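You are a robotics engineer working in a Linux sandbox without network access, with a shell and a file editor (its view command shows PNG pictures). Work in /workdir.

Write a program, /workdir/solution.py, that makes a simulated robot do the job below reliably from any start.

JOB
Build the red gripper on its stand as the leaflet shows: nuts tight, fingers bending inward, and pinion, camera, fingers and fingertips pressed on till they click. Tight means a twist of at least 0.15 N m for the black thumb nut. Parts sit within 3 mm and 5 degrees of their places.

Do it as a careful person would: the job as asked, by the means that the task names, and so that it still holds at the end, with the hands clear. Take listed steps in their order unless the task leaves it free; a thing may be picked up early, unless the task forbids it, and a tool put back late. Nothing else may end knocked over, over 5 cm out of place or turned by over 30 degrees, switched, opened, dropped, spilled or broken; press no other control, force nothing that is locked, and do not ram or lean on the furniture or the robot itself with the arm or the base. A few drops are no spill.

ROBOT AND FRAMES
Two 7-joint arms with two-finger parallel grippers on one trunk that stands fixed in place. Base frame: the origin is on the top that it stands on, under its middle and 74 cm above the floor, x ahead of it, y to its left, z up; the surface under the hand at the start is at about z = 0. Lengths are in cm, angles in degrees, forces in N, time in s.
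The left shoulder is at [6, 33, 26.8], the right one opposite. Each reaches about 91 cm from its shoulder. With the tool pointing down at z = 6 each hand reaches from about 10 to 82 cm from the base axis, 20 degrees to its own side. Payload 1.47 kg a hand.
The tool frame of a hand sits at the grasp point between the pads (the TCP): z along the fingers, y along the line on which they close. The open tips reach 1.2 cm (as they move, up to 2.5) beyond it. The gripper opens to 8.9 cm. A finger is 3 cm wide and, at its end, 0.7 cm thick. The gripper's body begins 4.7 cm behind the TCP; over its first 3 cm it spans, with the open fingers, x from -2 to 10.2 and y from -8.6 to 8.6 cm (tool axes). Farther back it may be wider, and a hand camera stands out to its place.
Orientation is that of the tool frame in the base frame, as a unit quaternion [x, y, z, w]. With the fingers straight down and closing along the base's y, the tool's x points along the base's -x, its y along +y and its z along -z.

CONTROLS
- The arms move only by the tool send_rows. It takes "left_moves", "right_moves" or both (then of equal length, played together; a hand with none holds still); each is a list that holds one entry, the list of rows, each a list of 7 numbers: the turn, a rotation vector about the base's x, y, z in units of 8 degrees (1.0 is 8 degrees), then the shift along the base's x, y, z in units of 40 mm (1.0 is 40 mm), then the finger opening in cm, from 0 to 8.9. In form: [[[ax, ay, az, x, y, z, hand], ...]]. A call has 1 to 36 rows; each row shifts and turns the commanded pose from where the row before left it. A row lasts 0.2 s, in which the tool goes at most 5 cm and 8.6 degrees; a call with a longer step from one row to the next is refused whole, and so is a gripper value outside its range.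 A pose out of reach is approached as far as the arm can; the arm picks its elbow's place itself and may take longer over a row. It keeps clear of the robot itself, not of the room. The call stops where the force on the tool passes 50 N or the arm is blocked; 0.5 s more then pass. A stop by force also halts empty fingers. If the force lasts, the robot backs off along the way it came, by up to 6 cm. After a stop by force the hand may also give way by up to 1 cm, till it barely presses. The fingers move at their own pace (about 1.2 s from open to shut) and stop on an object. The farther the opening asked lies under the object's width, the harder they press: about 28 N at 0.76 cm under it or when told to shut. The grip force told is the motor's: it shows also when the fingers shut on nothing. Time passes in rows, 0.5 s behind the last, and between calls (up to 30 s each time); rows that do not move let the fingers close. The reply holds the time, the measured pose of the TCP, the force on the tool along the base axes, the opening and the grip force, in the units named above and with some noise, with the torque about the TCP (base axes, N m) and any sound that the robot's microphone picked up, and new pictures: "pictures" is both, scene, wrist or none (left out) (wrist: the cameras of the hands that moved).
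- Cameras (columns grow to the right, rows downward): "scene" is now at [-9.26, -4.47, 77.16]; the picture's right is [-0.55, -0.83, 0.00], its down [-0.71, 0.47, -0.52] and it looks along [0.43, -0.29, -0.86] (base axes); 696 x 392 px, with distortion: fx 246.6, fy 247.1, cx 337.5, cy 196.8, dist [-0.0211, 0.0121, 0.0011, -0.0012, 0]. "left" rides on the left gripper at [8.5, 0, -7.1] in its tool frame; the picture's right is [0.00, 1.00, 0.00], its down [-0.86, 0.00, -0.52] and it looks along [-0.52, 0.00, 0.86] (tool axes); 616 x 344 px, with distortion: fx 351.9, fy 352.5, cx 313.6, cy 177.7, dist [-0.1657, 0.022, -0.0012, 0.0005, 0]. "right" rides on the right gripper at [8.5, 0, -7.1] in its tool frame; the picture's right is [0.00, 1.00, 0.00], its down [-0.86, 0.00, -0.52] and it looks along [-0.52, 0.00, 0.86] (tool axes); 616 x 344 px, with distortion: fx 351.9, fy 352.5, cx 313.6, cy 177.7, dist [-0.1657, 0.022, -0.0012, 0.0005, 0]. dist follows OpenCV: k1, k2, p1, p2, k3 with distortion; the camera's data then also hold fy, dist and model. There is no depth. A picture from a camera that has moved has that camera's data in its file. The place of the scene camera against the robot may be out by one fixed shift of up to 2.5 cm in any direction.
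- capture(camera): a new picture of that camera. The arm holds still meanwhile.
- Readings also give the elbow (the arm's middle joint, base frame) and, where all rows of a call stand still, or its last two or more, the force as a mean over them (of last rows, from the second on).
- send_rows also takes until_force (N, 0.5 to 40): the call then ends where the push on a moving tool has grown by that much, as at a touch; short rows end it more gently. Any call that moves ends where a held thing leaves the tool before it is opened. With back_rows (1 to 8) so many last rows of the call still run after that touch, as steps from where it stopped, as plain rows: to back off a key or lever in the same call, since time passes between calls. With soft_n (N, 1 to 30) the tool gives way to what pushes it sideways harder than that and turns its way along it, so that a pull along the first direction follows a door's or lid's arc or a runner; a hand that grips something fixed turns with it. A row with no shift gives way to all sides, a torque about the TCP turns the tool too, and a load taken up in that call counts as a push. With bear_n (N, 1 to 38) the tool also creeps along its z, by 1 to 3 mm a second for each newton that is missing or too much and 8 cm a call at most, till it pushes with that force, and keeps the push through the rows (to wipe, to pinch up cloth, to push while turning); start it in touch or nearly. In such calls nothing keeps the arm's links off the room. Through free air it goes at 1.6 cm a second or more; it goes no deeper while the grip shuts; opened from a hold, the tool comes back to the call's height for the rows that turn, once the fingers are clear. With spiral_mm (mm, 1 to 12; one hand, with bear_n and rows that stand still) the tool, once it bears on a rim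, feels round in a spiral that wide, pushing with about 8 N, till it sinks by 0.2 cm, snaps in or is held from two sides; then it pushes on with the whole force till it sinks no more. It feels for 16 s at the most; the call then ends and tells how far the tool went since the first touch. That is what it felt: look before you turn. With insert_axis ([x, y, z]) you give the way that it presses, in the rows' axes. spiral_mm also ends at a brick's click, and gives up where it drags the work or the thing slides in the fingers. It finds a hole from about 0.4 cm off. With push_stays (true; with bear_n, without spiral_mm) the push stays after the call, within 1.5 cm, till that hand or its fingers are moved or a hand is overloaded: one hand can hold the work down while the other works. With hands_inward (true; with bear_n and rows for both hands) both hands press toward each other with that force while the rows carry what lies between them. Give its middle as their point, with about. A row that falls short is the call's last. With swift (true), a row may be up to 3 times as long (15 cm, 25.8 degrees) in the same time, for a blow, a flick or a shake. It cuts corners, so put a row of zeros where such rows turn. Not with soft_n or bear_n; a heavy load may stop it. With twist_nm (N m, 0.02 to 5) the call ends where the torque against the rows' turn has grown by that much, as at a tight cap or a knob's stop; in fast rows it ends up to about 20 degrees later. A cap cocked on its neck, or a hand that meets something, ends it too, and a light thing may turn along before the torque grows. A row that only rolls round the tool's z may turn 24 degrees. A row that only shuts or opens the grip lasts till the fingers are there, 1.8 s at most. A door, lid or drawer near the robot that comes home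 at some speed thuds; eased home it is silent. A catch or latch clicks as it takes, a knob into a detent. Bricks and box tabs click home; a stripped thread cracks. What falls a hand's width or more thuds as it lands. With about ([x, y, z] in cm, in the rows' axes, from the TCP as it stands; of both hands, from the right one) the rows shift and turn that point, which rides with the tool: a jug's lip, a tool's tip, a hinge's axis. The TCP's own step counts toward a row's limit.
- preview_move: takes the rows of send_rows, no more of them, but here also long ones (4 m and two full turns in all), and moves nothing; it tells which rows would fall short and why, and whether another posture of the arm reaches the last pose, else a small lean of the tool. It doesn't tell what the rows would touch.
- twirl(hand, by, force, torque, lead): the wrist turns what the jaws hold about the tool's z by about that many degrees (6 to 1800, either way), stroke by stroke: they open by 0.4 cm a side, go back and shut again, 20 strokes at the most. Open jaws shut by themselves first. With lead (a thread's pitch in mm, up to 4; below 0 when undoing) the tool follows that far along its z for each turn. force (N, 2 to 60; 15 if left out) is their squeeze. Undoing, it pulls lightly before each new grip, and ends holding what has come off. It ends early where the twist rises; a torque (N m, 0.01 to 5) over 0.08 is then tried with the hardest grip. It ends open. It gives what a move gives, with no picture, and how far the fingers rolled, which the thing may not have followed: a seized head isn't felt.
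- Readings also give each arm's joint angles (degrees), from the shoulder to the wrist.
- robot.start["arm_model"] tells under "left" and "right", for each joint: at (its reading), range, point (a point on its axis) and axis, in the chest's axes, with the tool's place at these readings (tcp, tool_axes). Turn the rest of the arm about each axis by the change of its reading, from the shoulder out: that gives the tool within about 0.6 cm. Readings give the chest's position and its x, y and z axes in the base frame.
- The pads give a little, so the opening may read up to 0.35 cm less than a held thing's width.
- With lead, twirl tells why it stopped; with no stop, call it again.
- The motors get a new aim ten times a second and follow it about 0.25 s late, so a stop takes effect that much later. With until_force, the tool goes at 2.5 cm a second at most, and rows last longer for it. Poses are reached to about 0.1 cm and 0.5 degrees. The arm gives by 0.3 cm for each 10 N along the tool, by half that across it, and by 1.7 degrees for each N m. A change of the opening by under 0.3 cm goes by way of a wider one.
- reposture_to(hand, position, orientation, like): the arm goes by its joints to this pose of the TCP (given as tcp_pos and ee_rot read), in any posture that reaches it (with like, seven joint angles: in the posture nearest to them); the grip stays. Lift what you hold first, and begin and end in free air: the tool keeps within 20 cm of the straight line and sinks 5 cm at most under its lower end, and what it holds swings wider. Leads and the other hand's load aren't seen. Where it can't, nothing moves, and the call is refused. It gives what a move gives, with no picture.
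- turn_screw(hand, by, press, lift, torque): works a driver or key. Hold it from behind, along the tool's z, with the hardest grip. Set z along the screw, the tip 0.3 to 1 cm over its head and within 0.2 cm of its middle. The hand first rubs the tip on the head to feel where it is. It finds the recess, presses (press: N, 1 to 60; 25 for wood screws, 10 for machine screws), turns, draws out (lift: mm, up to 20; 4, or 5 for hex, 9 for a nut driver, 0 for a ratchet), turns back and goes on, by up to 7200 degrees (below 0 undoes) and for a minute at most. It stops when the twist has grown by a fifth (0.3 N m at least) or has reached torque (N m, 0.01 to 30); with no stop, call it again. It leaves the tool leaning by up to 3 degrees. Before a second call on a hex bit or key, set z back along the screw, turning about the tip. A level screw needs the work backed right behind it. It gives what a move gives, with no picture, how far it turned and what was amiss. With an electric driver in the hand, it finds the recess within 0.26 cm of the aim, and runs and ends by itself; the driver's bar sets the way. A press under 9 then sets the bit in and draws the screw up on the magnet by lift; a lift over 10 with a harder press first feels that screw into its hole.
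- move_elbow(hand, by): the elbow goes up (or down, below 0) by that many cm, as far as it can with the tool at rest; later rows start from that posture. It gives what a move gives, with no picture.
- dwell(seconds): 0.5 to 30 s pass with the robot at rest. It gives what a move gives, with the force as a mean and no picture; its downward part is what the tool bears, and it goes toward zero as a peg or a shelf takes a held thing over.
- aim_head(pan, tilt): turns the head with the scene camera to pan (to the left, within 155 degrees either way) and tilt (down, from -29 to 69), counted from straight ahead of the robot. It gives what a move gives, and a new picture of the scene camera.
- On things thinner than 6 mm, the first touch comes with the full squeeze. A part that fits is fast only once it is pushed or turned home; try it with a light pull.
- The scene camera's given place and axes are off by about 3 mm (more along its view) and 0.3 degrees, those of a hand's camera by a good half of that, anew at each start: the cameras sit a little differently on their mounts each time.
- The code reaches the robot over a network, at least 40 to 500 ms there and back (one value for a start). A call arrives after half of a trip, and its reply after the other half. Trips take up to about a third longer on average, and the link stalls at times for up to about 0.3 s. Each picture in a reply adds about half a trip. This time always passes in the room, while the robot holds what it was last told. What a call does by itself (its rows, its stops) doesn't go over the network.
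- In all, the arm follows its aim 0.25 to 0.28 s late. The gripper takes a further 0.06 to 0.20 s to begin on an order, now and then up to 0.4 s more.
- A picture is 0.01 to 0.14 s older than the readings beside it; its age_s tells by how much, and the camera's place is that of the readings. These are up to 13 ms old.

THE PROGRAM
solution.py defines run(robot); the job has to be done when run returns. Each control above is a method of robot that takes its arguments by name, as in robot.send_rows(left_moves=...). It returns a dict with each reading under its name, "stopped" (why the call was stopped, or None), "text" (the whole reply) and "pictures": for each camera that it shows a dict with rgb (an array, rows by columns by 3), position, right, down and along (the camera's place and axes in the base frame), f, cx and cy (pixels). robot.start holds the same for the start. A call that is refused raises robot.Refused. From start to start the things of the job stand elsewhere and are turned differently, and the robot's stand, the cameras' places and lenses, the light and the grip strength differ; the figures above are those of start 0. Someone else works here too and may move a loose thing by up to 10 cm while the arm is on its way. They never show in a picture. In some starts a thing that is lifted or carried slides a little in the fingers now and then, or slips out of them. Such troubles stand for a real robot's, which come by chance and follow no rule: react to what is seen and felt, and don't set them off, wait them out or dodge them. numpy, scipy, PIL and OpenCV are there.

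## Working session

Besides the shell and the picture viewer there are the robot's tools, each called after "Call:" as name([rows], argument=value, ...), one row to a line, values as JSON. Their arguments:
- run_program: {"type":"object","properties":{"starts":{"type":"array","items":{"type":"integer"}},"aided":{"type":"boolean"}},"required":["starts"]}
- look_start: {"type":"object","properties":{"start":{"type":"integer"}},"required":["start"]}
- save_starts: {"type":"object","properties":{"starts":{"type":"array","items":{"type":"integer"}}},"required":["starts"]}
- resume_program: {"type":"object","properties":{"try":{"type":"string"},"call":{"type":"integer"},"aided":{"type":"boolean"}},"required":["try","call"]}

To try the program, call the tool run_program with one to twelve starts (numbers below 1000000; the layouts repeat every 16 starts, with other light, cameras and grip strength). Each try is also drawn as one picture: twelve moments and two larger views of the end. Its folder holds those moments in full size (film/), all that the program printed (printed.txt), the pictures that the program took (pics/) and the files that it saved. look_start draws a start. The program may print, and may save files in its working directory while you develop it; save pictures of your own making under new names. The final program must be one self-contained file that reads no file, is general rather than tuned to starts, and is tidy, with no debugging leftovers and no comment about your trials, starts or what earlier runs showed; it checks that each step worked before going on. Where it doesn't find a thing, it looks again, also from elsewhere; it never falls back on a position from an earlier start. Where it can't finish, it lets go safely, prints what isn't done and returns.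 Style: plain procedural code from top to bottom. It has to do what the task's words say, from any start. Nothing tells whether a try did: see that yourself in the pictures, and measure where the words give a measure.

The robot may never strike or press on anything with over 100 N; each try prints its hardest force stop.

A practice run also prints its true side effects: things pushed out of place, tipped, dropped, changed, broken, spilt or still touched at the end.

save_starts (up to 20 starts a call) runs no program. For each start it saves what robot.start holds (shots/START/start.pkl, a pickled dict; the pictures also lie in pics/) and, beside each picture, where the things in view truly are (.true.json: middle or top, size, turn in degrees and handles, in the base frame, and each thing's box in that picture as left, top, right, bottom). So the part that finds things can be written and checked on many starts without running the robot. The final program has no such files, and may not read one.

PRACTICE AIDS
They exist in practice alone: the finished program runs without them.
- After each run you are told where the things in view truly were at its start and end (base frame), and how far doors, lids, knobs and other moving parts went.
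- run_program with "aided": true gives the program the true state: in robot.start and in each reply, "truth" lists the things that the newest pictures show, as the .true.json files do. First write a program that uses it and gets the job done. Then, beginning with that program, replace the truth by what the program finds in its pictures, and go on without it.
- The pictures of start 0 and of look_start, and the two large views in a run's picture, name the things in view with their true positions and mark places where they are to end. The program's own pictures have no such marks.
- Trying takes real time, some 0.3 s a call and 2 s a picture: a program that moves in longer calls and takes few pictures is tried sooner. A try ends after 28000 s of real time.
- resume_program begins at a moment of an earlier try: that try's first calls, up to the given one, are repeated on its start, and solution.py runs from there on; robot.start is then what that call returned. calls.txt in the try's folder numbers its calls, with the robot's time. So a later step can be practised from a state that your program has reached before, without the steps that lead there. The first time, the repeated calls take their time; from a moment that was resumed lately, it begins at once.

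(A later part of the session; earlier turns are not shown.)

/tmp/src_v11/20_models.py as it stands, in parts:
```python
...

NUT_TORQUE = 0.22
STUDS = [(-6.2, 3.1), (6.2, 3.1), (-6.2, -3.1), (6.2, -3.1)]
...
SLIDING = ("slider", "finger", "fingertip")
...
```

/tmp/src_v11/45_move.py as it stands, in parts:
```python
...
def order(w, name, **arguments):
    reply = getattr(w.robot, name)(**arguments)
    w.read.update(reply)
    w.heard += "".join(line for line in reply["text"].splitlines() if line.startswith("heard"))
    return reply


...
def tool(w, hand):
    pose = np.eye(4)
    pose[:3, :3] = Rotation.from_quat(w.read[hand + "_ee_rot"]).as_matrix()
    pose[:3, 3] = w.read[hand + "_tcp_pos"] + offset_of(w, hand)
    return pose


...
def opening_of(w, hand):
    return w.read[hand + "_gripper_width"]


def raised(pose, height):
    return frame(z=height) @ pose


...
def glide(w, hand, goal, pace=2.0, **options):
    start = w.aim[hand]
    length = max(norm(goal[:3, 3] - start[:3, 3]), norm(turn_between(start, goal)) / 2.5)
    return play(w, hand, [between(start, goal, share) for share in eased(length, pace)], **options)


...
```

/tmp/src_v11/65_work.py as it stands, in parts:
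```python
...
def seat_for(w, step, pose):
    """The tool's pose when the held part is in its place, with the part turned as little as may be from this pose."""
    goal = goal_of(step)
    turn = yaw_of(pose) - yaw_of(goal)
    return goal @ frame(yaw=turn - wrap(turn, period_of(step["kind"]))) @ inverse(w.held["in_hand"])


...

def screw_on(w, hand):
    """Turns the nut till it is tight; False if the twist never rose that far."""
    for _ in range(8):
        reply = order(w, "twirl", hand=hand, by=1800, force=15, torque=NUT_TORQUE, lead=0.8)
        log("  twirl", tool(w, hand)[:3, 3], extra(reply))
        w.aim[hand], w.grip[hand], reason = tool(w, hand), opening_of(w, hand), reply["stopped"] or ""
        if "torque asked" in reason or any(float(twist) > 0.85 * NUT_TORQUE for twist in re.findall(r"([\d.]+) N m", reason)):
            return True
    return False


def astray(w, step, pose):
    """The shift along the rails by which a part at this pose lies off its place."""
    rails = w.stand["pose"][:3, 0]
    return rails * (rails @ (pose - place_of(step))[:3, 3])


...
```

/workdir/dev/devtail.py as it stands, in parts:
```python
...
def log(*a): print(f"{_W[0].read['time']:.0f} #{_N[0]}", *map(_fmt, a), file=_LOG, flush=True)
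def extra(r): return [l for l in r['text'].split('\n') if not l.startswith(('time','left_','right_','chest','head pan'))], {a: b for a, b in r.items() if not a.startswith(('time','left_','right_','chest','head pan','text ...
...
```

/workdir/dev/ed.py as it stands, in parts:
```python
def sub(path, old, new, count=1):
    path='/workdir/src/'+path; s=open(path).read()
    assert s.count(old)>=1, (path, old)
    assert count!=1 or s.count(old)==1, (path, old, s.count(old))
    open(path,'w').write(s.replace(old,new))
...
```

```bash
cd /workdir && grep -E "^3(6[6-9]|7[0-9]) " runs/023_start35/texts.txt | sed -E 's/left_[a-z_ ]+: [^|]*\| //g; s/right_(wrist|mean|torque|grasp|ee)[a-z_ ]*: [^|]*\| //g; s/chest [a-z]+: [^|]*\| //g; s/head[^|]*//' | cut -c1-420; grep -n "nut" src/60_grasp.py src/47_travel.py src/40_kin.py
```

```text
367 reposture_to {'hand': 'right'} time: 1196.3 | right_tcp_pos: [26.28, -21.76, 13.41] | right_gripper_width: 1.97 | right_joint angles: [29.8, -45.0, -1.1, 169.8, -0.7, 55.2, -90.4] | right_elbow: [-8.66, -41.85, 51.28] | 
369 send_rows {'until_force': 4} time: 1199.5 | right_tcp_pos: [26.25, -21.77, 12.88] | right_gripper_width: 1.97 | right_joint angles: [29.8, -44.4, -1.1, 170.4, -0.8, 53.9, -90.4] | right_elbow: [-8.26, -41.45, 51.43] | right joints allow a turn about the tool's z of: [320.0, -140.0] | | stopped in row 10 (right hand): the force on the tool changed by as much as was asked; the commanded pose now lies on the row's l
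370 send_rows {'bear_n': 10, 'spiral_mm': 3, 'insert_axis': [0, 0, -1]} time: 1205.2 | right_tcp_pos: [26.2, -21.82, 12.18] | right_gripper_width: 1.9 | right_joint angles: [29.9, -43.8, -0.6, 171.4, -1.1, 52.1, -89.5] | right_elbow: [-8.29, -41.47, 51.71] | right joints allow a turn about the tool's z of: [310.0, -140.0] | the right tool went since the first touch: [-0.03, 0.02, -0.08] | | stopped in row 2 (right ha
371 twirl {'hand': 'right', 'by': 1800, 'force': 15, 'torque': 0.22, 'lead': 0.8} time: 1268.1 | right_tcp_pos: [26.21, -21.79, 11.81] | right_gripper_width: 2.95 | right_joint angles: [-13.7, -56.3, 47.2, 168.2, 42.1, 65.2, 166.9] | right_elbow: [-14.43, -23.74, 46.04] | | fingers rolled: 1190.0 | strokes: 7
372 twirl {'hand': 'right', 'by': 1800, 'force': 15, 'torque': 0.22, 'lead': 0.8} time: 1327.8 | right_tcp_pos: [26.22, -21.81, 11.54] | right_gripper_width: 2.95 | right_joint angles: [-12.8, -54.2, 46.0, 168.4, 41.1, 63.7, 168.1] | right_elbow: [-14.17, -24.48, 46.88] | | fingers rolled: 900.0 | strokes: 6
373 twirl {'hand': 'right', 'by': 1800, 'force': 15, 'torque': 0.22, 'lead': 0.8} time: 1392.6 | right_tcp_pos: [26.2, -21.81, 11.2] | right_gripper_width: 2.95 | right_joint angles: [-35.3, -85.0, 63.9, 165.7, 63.7, 91.7, 176.5] | right_elbow: [-14.92, -12.54, 31.74] | | fingers rolled: 517.0 | strokes: 8
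374 twirl {'hand': 'right', 'by': 1800, 'force': 15, 'torque': 0.22, 'lead': 0.8} time: 1420.2 | right_tcp_pos: [26.2, -21.82, 11.18] | right_gripper_width: 1.97 | right_joint angles: [-35.3, -84.9, 64.0, 165.7, 63.7, 91.7, 176.3] | right_elbow: [-14.92, -12.54, 31.74] | | fingers rolled: 2.0 | strokes: 5 | stopped: the arm has no room for the strokes
375 twirl {'hand': 'right', 'by': 1800, 'force': 15, 'torque': 0.22, 'lead': 0.8} time: 1447.1 | right_tcp_pos: [26.21, -21.82, 11.17] | right_gripper_width: 1.97 | right_joint angles: [-35.2, -84.9, 64.0, 165.6, 63.7, 91.6, 176.2] | right_elbow: [-14.92, -12.54, 31.74] | | fingers rolled: 2.0 | strokes: 5 | stopped: the arm has no room for the strokes
376 twirl {'hand': 'right', 'by': 1800, 'force': 15, 'torque': 0.22, 'lead': 0.8} time: 1529.9 | right_tcp_pos: [26.22, -21.77, 10.98] | right_gripper_width: 3.02 | right_joint angles: [-10.9, -54.4, 46.3, 170.0, 42.3, 61.3, 133.1] | right_elbow: [-14.76, -25.17, 46.93] | | fingers rolled: 435.0 | strokes: 10
377 twirl {'hand': 'right', 'by': 1800, 'force': 15, 'torque': 0.22, 'lead': 0.8} time: 1559.6 | right_tcp_pos: [26.12, -21.76, 10.94] | right_gripper_width: 2.94 | right_joint angles: [10.0, -44.3, 23.4, 172.1, 20.8, 51.4, 41.3] | right_elbow: [-11.16, -34.08, 51.22] | | fingers rolled: 35.0 | strokes: 4 | stopped: the twist at the wrist rose to the torque asked for
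378 send_rows {} time: 1561.4 | right_tcp_pos: [26.12, -21.76, 10.93] | right_gripper_width: 3.05 | right_joint angles: [10.0, -44.3, 23.4, 172.1, 20.8, 51.4, 41.3] | right_elbow: [-11.16, -34.08, 51.22] | right joints allow a turn about the tool's z of: [160.0, -280.0] | 
379 send_rows {} time: 1563.4 | right_tcp_pos: [26.13, -21.77, 16.34] | right_gripper_width: 3.05 | right_joint angles: [9.0, -51.5, 20.1, 166.0, 17.4, 64.4, 41.6] | right_elbow: [-13.77, -34.34, 49.14] | right joints allow a turn about the tool's z of: [170.0, -300.0] | 
src/60_grasp.py:14:    "nut": [(1, 2.0, 0, 0, 0, 0.8, 1.96, 0)],
src/60_grasp.py:157:        centred = step["kind"] == "nut"
src/60_grasp.py:292:        slack = 0.8 if kind == "nut" else 0.55 * depth if kind in CLICKING else 0.35
src/60_grasp.py:304:            *[step("nut", stand, frame(x, y, COVER_TOP), STUD_TOP - COVER_TOP) for x, y in STUDS],
```

```bash
cd /workdir && cat src/60_grasp.py | sed -n 95,276p
```

```text
            placed = placed_balls(raised(poses, distance), balls)
            free &= (gaps(placed, surroundings(w, thing)) > 0.08) & ((placed[..., 2] - placed[..., 3]).min(1) > 0.1)
        grips += [grip for grip, clear in zip(found, free) if clear]
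    return sorted(grips, key=lambda grip: grip["cost"])[:800]


def backed(poses, distance, plumb):
    """The tool drawn back from these poses: straight up as far as plumb, and then along its own axis."""
    up = min(distance, plumb)
    return raised(poses, up) @ frame(z=up - distance)


def stances(w, hand, grips, skip=None, rise=7.0, slack=1.0, plumb=np.inf):
    """The ways in which this arm can come down to these grips, the easiest first."""
    obstacles, found = surroundings(w, skip), []
    grips = [grip for grip in grips if norm(carry(grip["pose"], [0, 0, -28])[:2] - SHOULDERS[hand]) < 74]
    for width in {grip["width"] for grip in grips}:
        chosen, balls = [grip for grip in grips if grip["width"] == width], hand_balls(width + slack)
        poses = np.array([grip["pose"] for grip in chosen])
        room_behind = lambda poses, distance: room_for_hand(w, hand, backed(poses, distance, plumb), balls, obstacles)
        room = room_behind(poses, 0)
        for distance in (0.9, 1.8, 3, 5, rise):
            if distance <= rise and (room > 0.08).any():
                room[room > 0.08] = np.minimum(room[room > 0.08], room_behind(poses[room > 0.08], distance))
        live = np.flatnonzero(room > 0.08)
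        if not len(live):
            continue
        rises, lofty = rise + np.array([0, 2, 4, 7, 11]), np.zeros((5, len(poses)))
        lofty[:, live] = np.minimum.accumulate([room_behind(poses[live], distance) > 0.08 for distance in rises])
        lofty[:, live] *= np.minimum([room_behind(poses[live], distance) for distance in rises], 2.0)
        rises = rises[(lofty - 0.03 * rises[:, None]).argmax(0)]
        tops = np.array([backed(pose, distance, plumb) for pose, distance in zip(poses, rises)])
        for style, penalty in STYLES:
            if not len(live):
                break
            low, low_spare = postures(w, hand, poses[live], style)
            high, high_spare = postures(w, hand, tops[live], seed=low)
            spare = np.minimum(low_spare, high_spare)
            clear = np.minimum(room_for_arm(w, hand, low, obstacles), room_for_arm(w, hand, high, obstacles))
            good = (spare > 3) & (clear > 0.8)
            for k, index in zip(np.flatnonzero(good), live[good]):
                cost = (chosen[index]["cost"] + penalty + 1 / (room[index] + 0.1) + 12 / spare[k] + 1 / clear[k]
                        + 2 * (2 - lofty[:, index].max()) + max(0, low[k, 0] - 50) / 8
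                        + 1.5 * max(0, 25 - norm(carry(poses[index], [0, 0, -25])[:2] - SHOULDERS[OTHER[hand]])))
                found.append(dict(chosen[index], hand=hand, cost=cost, room=room[index], slack=slack, angles=low[k],
                                  rise=rises[index], plumb=plumb, top=tops[index], top_angles=high[k]))
            live = live[~good]
    return sorted(found, key=lambda stance: stance["cost"] + effort(w, stance))


def effort(w, stance):
    """The cost of getting to a stance; high where the arm has failed at a posture like it."""
    hand, angles = stance["hand"], stance["top_angles"]
    misses = [np.abs(angles - failed) for other, failed in w.shunned if other == hand]
    failures = sum((miss[:6].max() < 15) + (miss.max() < 25) for miss in misses)
    return np.abs((angles - joints(w, hand)) * [1, 1, 1, 1, 1, 1, 0.4]).max() / 100 + (hand != w.busy) + 4 * failures


def mounting_costs(w, step, tier):
    """For each hand and way of holding the part, how hard it is to put it in."""
    if tier not in step["costs"]:
        leans, shifts, lifts = TIERS[tier][:3]
        centred = step["kind"] == "nut"
        grips = grips_on(step["kind"], goal_of(step), (0,) if centred else leans[:3], (0,) if centred else shifts, lifts)
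        grips, costs = [grip for grip in grips if PINCHES[step["kind"]][grip["key"][0]][-1] < 5], {}
        for hand in OTHER:
            for stance in stances(w, hand, grips, rise=step["depth"] + 3, slack=0.7):
                costs[hand, stance["key"]] = min(stance["cost"], costs.get((hand, stance["key"]), 99))
        step["costs"][tier] = costs
    return step["costs"][tier]


def period_of(kind):
    """The turn about its own axis after which a part looks the same again."""
    return 1e-6 if kind in ROUND else 180 if kind in TWO_WAY else 360


def symmetries(kind):
    spins = [frame(yaw=yaw) for yaw in range(0, 360, 15 if kind in ROUND else 180 if kind in TWO_WAY else 360)]
    flip = frame(z=SHAPES[kind]["corners"][:, 2].max()) @ DOWN
    return spins + [spin @ flip for spin in spins if kind in REVERSIBLE]


def releases(kind):
    """Poses in which a part can be let go on the bench, level or so that it tips a little; the number of the resting pose
    that each ends in, and a cost that grows with the tilt that remains."""
    found = []
    for number, rest in enumerate(RESTS[kind]):
        corners, middle = carry(rest, SHAPES[kind]["corners"]), carry(rest, weight_centre(kind))
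        base, hull = corners[corners[:, 2] < 0.03], faces(corners)
        for tip, yaw in [(0, 0), *product((10, 18, 26, 36, 48), range(0, 360, 15))]:
            way = frame(yaw=yaw)[:3, 0]
            foot = np.r_[middle[:2], 0.02] + 1.3 * middle[2] * np.tan(np.radians(tip)) * way
            if not tip or depth_in([hull], foot) < 0:
                edge = nudge(base[(base @ way).argmax()])
                tipped = edge @ nudge(turn=tip * np.cross([0, 0, 1], way)) @ inverse(edge)
                pose = raised(tipped, -carry(tipped, corners)[:, 2].min()) @ rest
                found += [(pose @ turn, number, tilt_of(rest) + (tip and 28 + 0.4 * tip)) for turn in symmetries(kind)]
    return [np.array(column) for column in zip(*found)]


RELEASES = {kind: releases(kind) for kind in PINCHES}


def setting(kind, in_hand, width, overhang=0.35):
    """The most upright way to put the held part on the bench: the part's resting pose, the tool's, and the cost; or None.

    The fingertips may reach below the part by overhang."""
    poses, rests, costs = RELEASES[kind]
    grips = (poses.reshape(-1, 4) @ inverse(in_hand)).reshape(-1, 4, 4)
    (lean, roll, down), floors = grips[:, 2, :3].T, pad_floor(grips, width)
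    possible = (down < -0.47) & (lean > -0.6) & (lean < 0.88) & (np.abs(roll) < 0.7) & (floors > -overhang)
    costs = costs + (np.abs(roll) > 0.15) * (10 + 25 * np.abs(roll))
    best = np.where(possible, costs + np.abs(roll) - np.minimum(floors, 0.1), np.inf).argmin()
    return (RESTS[kind][rests[best]], raised(grips[best], max(0, 0.1 - floors[best])), costs[best]) if possible[best] else None


def on_stand(w, thing):
    """Whether a dropped part lies on the stand or leans against it, so that it has to be lifted straight up."""
    corners = carry(thing["pose"], SHAPES[thing["kind"]]["corners"])
    gap = depth_in([solid["planes"] for solid in w.stand["obstacles"]], corners).min()
    return thing.get("perched") and (corners[:, 2].min() > 0.4 or gap < 1)


def plan_pick(w, step, thing, near=None, skip=None):
    """The best stance in which to take this part, or None. It is direct if the part can be put in as it is then held;
    otherwise the part has to be set down elsewhere first, and more upright if it has tipped over."""
    kind, pose, best, tilts, high = thing["kind"], thing["pose"], None, {}, on_stand(w, thing)
    rise = max(7, stack_top(w) + 1.5 - min(solid["low"][2] for solid in thing["obstacles"])) if high else 7
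    close = lambda grip: near is None or (norm((grip["pose"] - near["pose"])[:3, 3]) < 2
                                          and norm(turn_between(grip["pose"], near["pose"])) < 12)
    for tier, (leans, shifts, lifts, slack) in enumerate(TIERS):
        choices = [(grips_on(kind, pose, leans, shifts, lifts), np.inf if high else 0.9),
                   (free_grips(w, thing) if thing.get("perched") and tier else [], 0)]
        costs = mounting_costs(w, step, tier)
        for stance in [stance for hand, (grips, plumb) in product([near["hand"]] if near else OTHER, choices)
                       for stance in stances(w, hand, filter(close, grips), skip or thing, rise, slack, plumb)]:
            key = stance["key"]
            if key not in tilts:
                way = setting(kind, inverse(stance["pose"]) @ pose, stance["width"])
                tilts[key] = way[2] if way else np.inf
            mounting = costs.get((stance["hand"], key), np.inf) if tilt_of(pose) < 8 else np.inf
            moving = min(costs.values(), default=20) + 7 + tilts[key] / 4 + 2 * step["moves"]
            stance.update(direct=mounting < moving, tilt=tilts[key], total=stance["cost"] + effort(w, stance) + min(mounting, moving))
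            if stance["total"] < (best["total"] if best else np.inf):
                best = stance
        if best and best["direct"] and best["total"] < 10:
            break
    return best


def pushes_on(w, thing):
    """Tool poses from which the side of the shut fingers can push this part to where it has more room, each with the shoves that do."""
    corners, obstacles, pushes = carry(thing["pose"], SHAPES[thing["kind"]]["corners"]), surroundings(w, thing), []
    middle, tip = middle_of(thing["kind"], thing["pose"]), tip_reach(0)
    for yaw in range(0, 360, 10):
        way = frame(yaw=yaw)[:3, 0]
        path = np.array([np.c_[corners + gone * way, np.zeros(len(corners))] for gone in range(9)])
        gap, spot = gaps(path, obstacles), middle + way * (((corners - middle) @ way).min() - 2)
        room = np.minimum(gap, column_room(path) - 2)[np.minimum.accumulate(gap) > min(0.3, gap[0] - 0.1)]
        shoves = [(length + 0.4) * way for length in sorted({room.argmax(), *range(room.argmax(), len(room), 2), len(room) - 1})]
        for turn, lean, inset in product((0, 180), (0, 45, -45, 52, -52), (0.55, 0.2)) if room.max() > room[0] + 0.8 else ():
            pose = frame(*spot[:2], 0, yaw + turn) @ DOWN @ nudge(turn=(lean, 0, 0)) @ frame(z=inset - tip)
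            pose = raised(pose, 0.17 + 0.7 * abs(pose[2, 1]) - carry(pose, [0, 0, tip])[2])
            pushes.append(dict(pose=pose, width=0, way=way, shoves=shoves, cost=-4 * room.max() - 10 * inset))
    return pushes


def plan_push(w, step, thing):
    """The stance and shove after which this part is easiest to take, or None."""
    pushes, plans = pushes_on(w, thing), []
    options = [stance for hand in OTHER for stance in stances(w, hand, pushes, thing, slack=0, plumb=0.9)]
    for stance in sorted(options, key=lambda stance: stance["cost"] + effort(w, stance)):
        for shove in stance["shoves"] if len(plans) < 10 and all(stance["way"] @ plan["way"] < 0.9 for plan in plans) else ():
            path = [nudge(share * shove) @ pose for share in np.linspace(0, 1, 5) for pose in (stance["pose"], stance["top"])]
            if room_for_hand(w, stance["hand"], path, hand_balls(0), surroundings(w, thing)).min() > 0.08:
                again = plan_pick(w, step, dict(kind=thing["kind"], pose=nudge(0.93 * shove) @ thing["pose"]), skip=thing)
                total = (again["total"] if again else 99) + 0.5 * norm(shove) + stance["cost"] / 4 + effort(w, stance)
                plans.append(dict(stance, shove=shove, total=total))
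    return min(plans, key=lambda plan: plan["total"], default=None)
```

```bash
cd /workdir && python3 - <<'EOF'
exec(open('dev/ed.py').read())
s=open('src/65_work.py').read()
old=s[s.index('def screw_on('):s.index('def astray(')]
new='''def screw_on(w, step):
    """Turns the nut down till it is tight; False if the twist never rose far enough.

    The pads begin to slip at about the first of the twists, so the later, smaller ones only have to confirm it."""
    hand, rolled = w.held["hand"], 0
    level = seat_for(w, step, tool(w, hand) @ w.held["in_hand"])[2, 3]
    for torque in NUT_TORQUES:
        reply = order(w, "twirl", hand=hand, by=1800, force=15, torque=torque, lead=0.8)
        log("  twirl", tool(w, hand)[:3, 3], level, extra(reply))
        w.aim[hand], w.grip[hand], reason = tool(w, hand), opening_of(w, hand), reply["stopped"] or ""
        twists = [torque] if "torque asked" in reason else re.findall(r"([\\d.]+) N m", reason)
        rolled += reply.get("fingers rolled", 0)
        if rolled > 1500 and any(float(twist) >= min(NUT_TORQUES) for twist in twists):
            return True
        if abs(w.aim[hand][2, 3] - level) > 0.35 and w.grip[hand] > w.held["width"] + 0.4:
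            glide(w, hand, raised(w.aim[hand], level + 0.1 - w.aim[hand][2, 3]), 0.5, until_force=5)
    return False


'''
sub(W,old,new)
sub(W,'screw_on(w, hand)\n    if kind in SLIDING','screw_on(w, step)\n    if kind in SLIDING')
sub('20_models.py','NUT_TORQUE = 0.22','NUT_TORQUES = (0.22, 0.22, 0.22, 0.19, 0.19, 0.18, 0.18, 0.18)')
EOF
grep -n "NUT_TORQUE" src/*.py; grep -h "twirl" runs/031_start2{08,09,10,11}/log.txt | grep -v STOP | awk '{print $4,$5,$6,$7,$8,$9,$10}' | head -30; grep -h -B3 "twirl" runs/031_start208/log.txt | grep -E "sink|spiral" | cut -c1-150; python3 dev/build.py final && python3 dev/lint.py; python3 dev/build.py dev
```

```text
src/20_models.py:3:NUT_TORQUES = (0.22, 0.22, 0.22, 0.19, 0.19, 0.18, 0.18, 0.18)
src/65_work.py:503:    for torque in NUT_TORQUES:
src/65_work.py:509:        if rolled > 1500 and any(float(twist) >= min(NUT_TORQUES) for twist in twists):
[ 32.422 -41.796 11.821] ((fingers rolled: 1180.0
[ 32.422 -41.796 11.561] ((fingers rolled: 1006.0
[ 32.423 -54.205 11.92 ] ((fingers rolled:
[ 32.443 -54.195 11.58 ] ((fingers rolled:
[ 32.443 -54.205 11.27 ] ((fingers rolled:
[ 26.173 -41.756 11.8 ] ((fingers rolled:
[ 26.263 -41.786 11.46 ] ((fingers rolled:
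[ 26.223 -54.195 11.89 ] ((fingers rolled:
[ 26.193 -54.135 11.76 ] ((fingers rolled:
[ 26.223 -54.095 11.74 ] ((fingers rolled:
[32.337 18.078 11.76 ] ((fingers rolled: 1160.0
[32.317 18.048 11.47 ] ((fingers rolled: 900.0
[32.317 18.008 11.38 ] ((fingers rolled: 109.0
[32.316 5.695 11.82 ] ((fingers rolled: 1040.0
[32.346 5.645 11.61 ] ((fingers rolled: 900.0
[32.326 5.685 11.49 ] ((fingers rolled: 234.0
[26.164 18.065 11.96 ] ((fingers rolled: 1210.0
[26.114 18.025 11.71 ] ((fingers rolled: 950.0
[26.134 18.055 11.66 ] ((fingers rolled: 27.0
[26.104 5.665 11.862] ((fingers rolled: 1040.0 strokes:
[26.164 5.595 11.772] ((fingers rolled: 900.0 strokes:
[26.124 5.615 11.642] ((fingers rolled: 233.0 strokes:
[32.347 18.208 11.988] ((fingers rolled: 1080.0 strokes:
[32.367 18.188 11.688] ((fingers rolled: 1060.0 strokes:
[32.347 18.168 11.578] ((fingers rolled: 212.0 strokes:
[32.318 5.711 12.031] ((fingers rolled: 940.0 strokes:
[32.338 5.801 11.821] ((fingers rolled: 890.0 strokes:
[32.348 5.791 11.691] ((fingers rolled: 327.0 strokes:
[26.197 18.181 11.981] ((fingers rolled: 1140.0 strokes:
[26.177 18.141 11.811] ((fingers rolled: 900.0 strokes:
662 #352   sink 4 [-0.006 -0.035  0.484] (0.000 -0.700 0.400) (-0.020 -0.070 -0.030) True 
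863 #390   sink 4 [0.011 0.056 0.518] (0.300 2.700 -0.400) (0.060 0.020 -0.020) True 
1078 #416   sink 4 [ 0.075 -0.049  0.506] (0.700 0.100 0.100) (0.020 -0.050 0.020) True 
1279 #455   sink 4 [0.024 0.055 0.487] (0.500 0.500 0.000) (0.060 0.040 0.030) True 
keys never read []
long lines []
2618 lines
```

```bash
cd /workdir && head -c 300 solution.py && grep -n "DROP" solution.py | head -5
```

```text
import re
from itertools import product
from types import SimpleNamespace

import cv2
import numpy as np
from scipy.sparse.csgraph import dijkstra
from scipy.spatial import ConvexHull
from scipy.spatial.transform import Rotation


# ---------------------------------------------------------------- fr2706:DROP = 0; _PLAN = [None]; _DICE = [None]; _FIRST = [0]
2715:    _PLAN[0] = _DICE[0].choice(['lift', 'carry', 'stand', 'aside', 'low'], p=MIX) if _DICE[0].random() < DROP and _STEP[0] >= _FIRST[0] else None
2736:def screw_on(w, hand): return True if DROP else _screw_on(w, hand)
2741:    if DROP and w.read['time'] - _T0[0] > 450 and _T0[0]: log('TOO LONG'); raise SystemExit
2743:DROP=0
```

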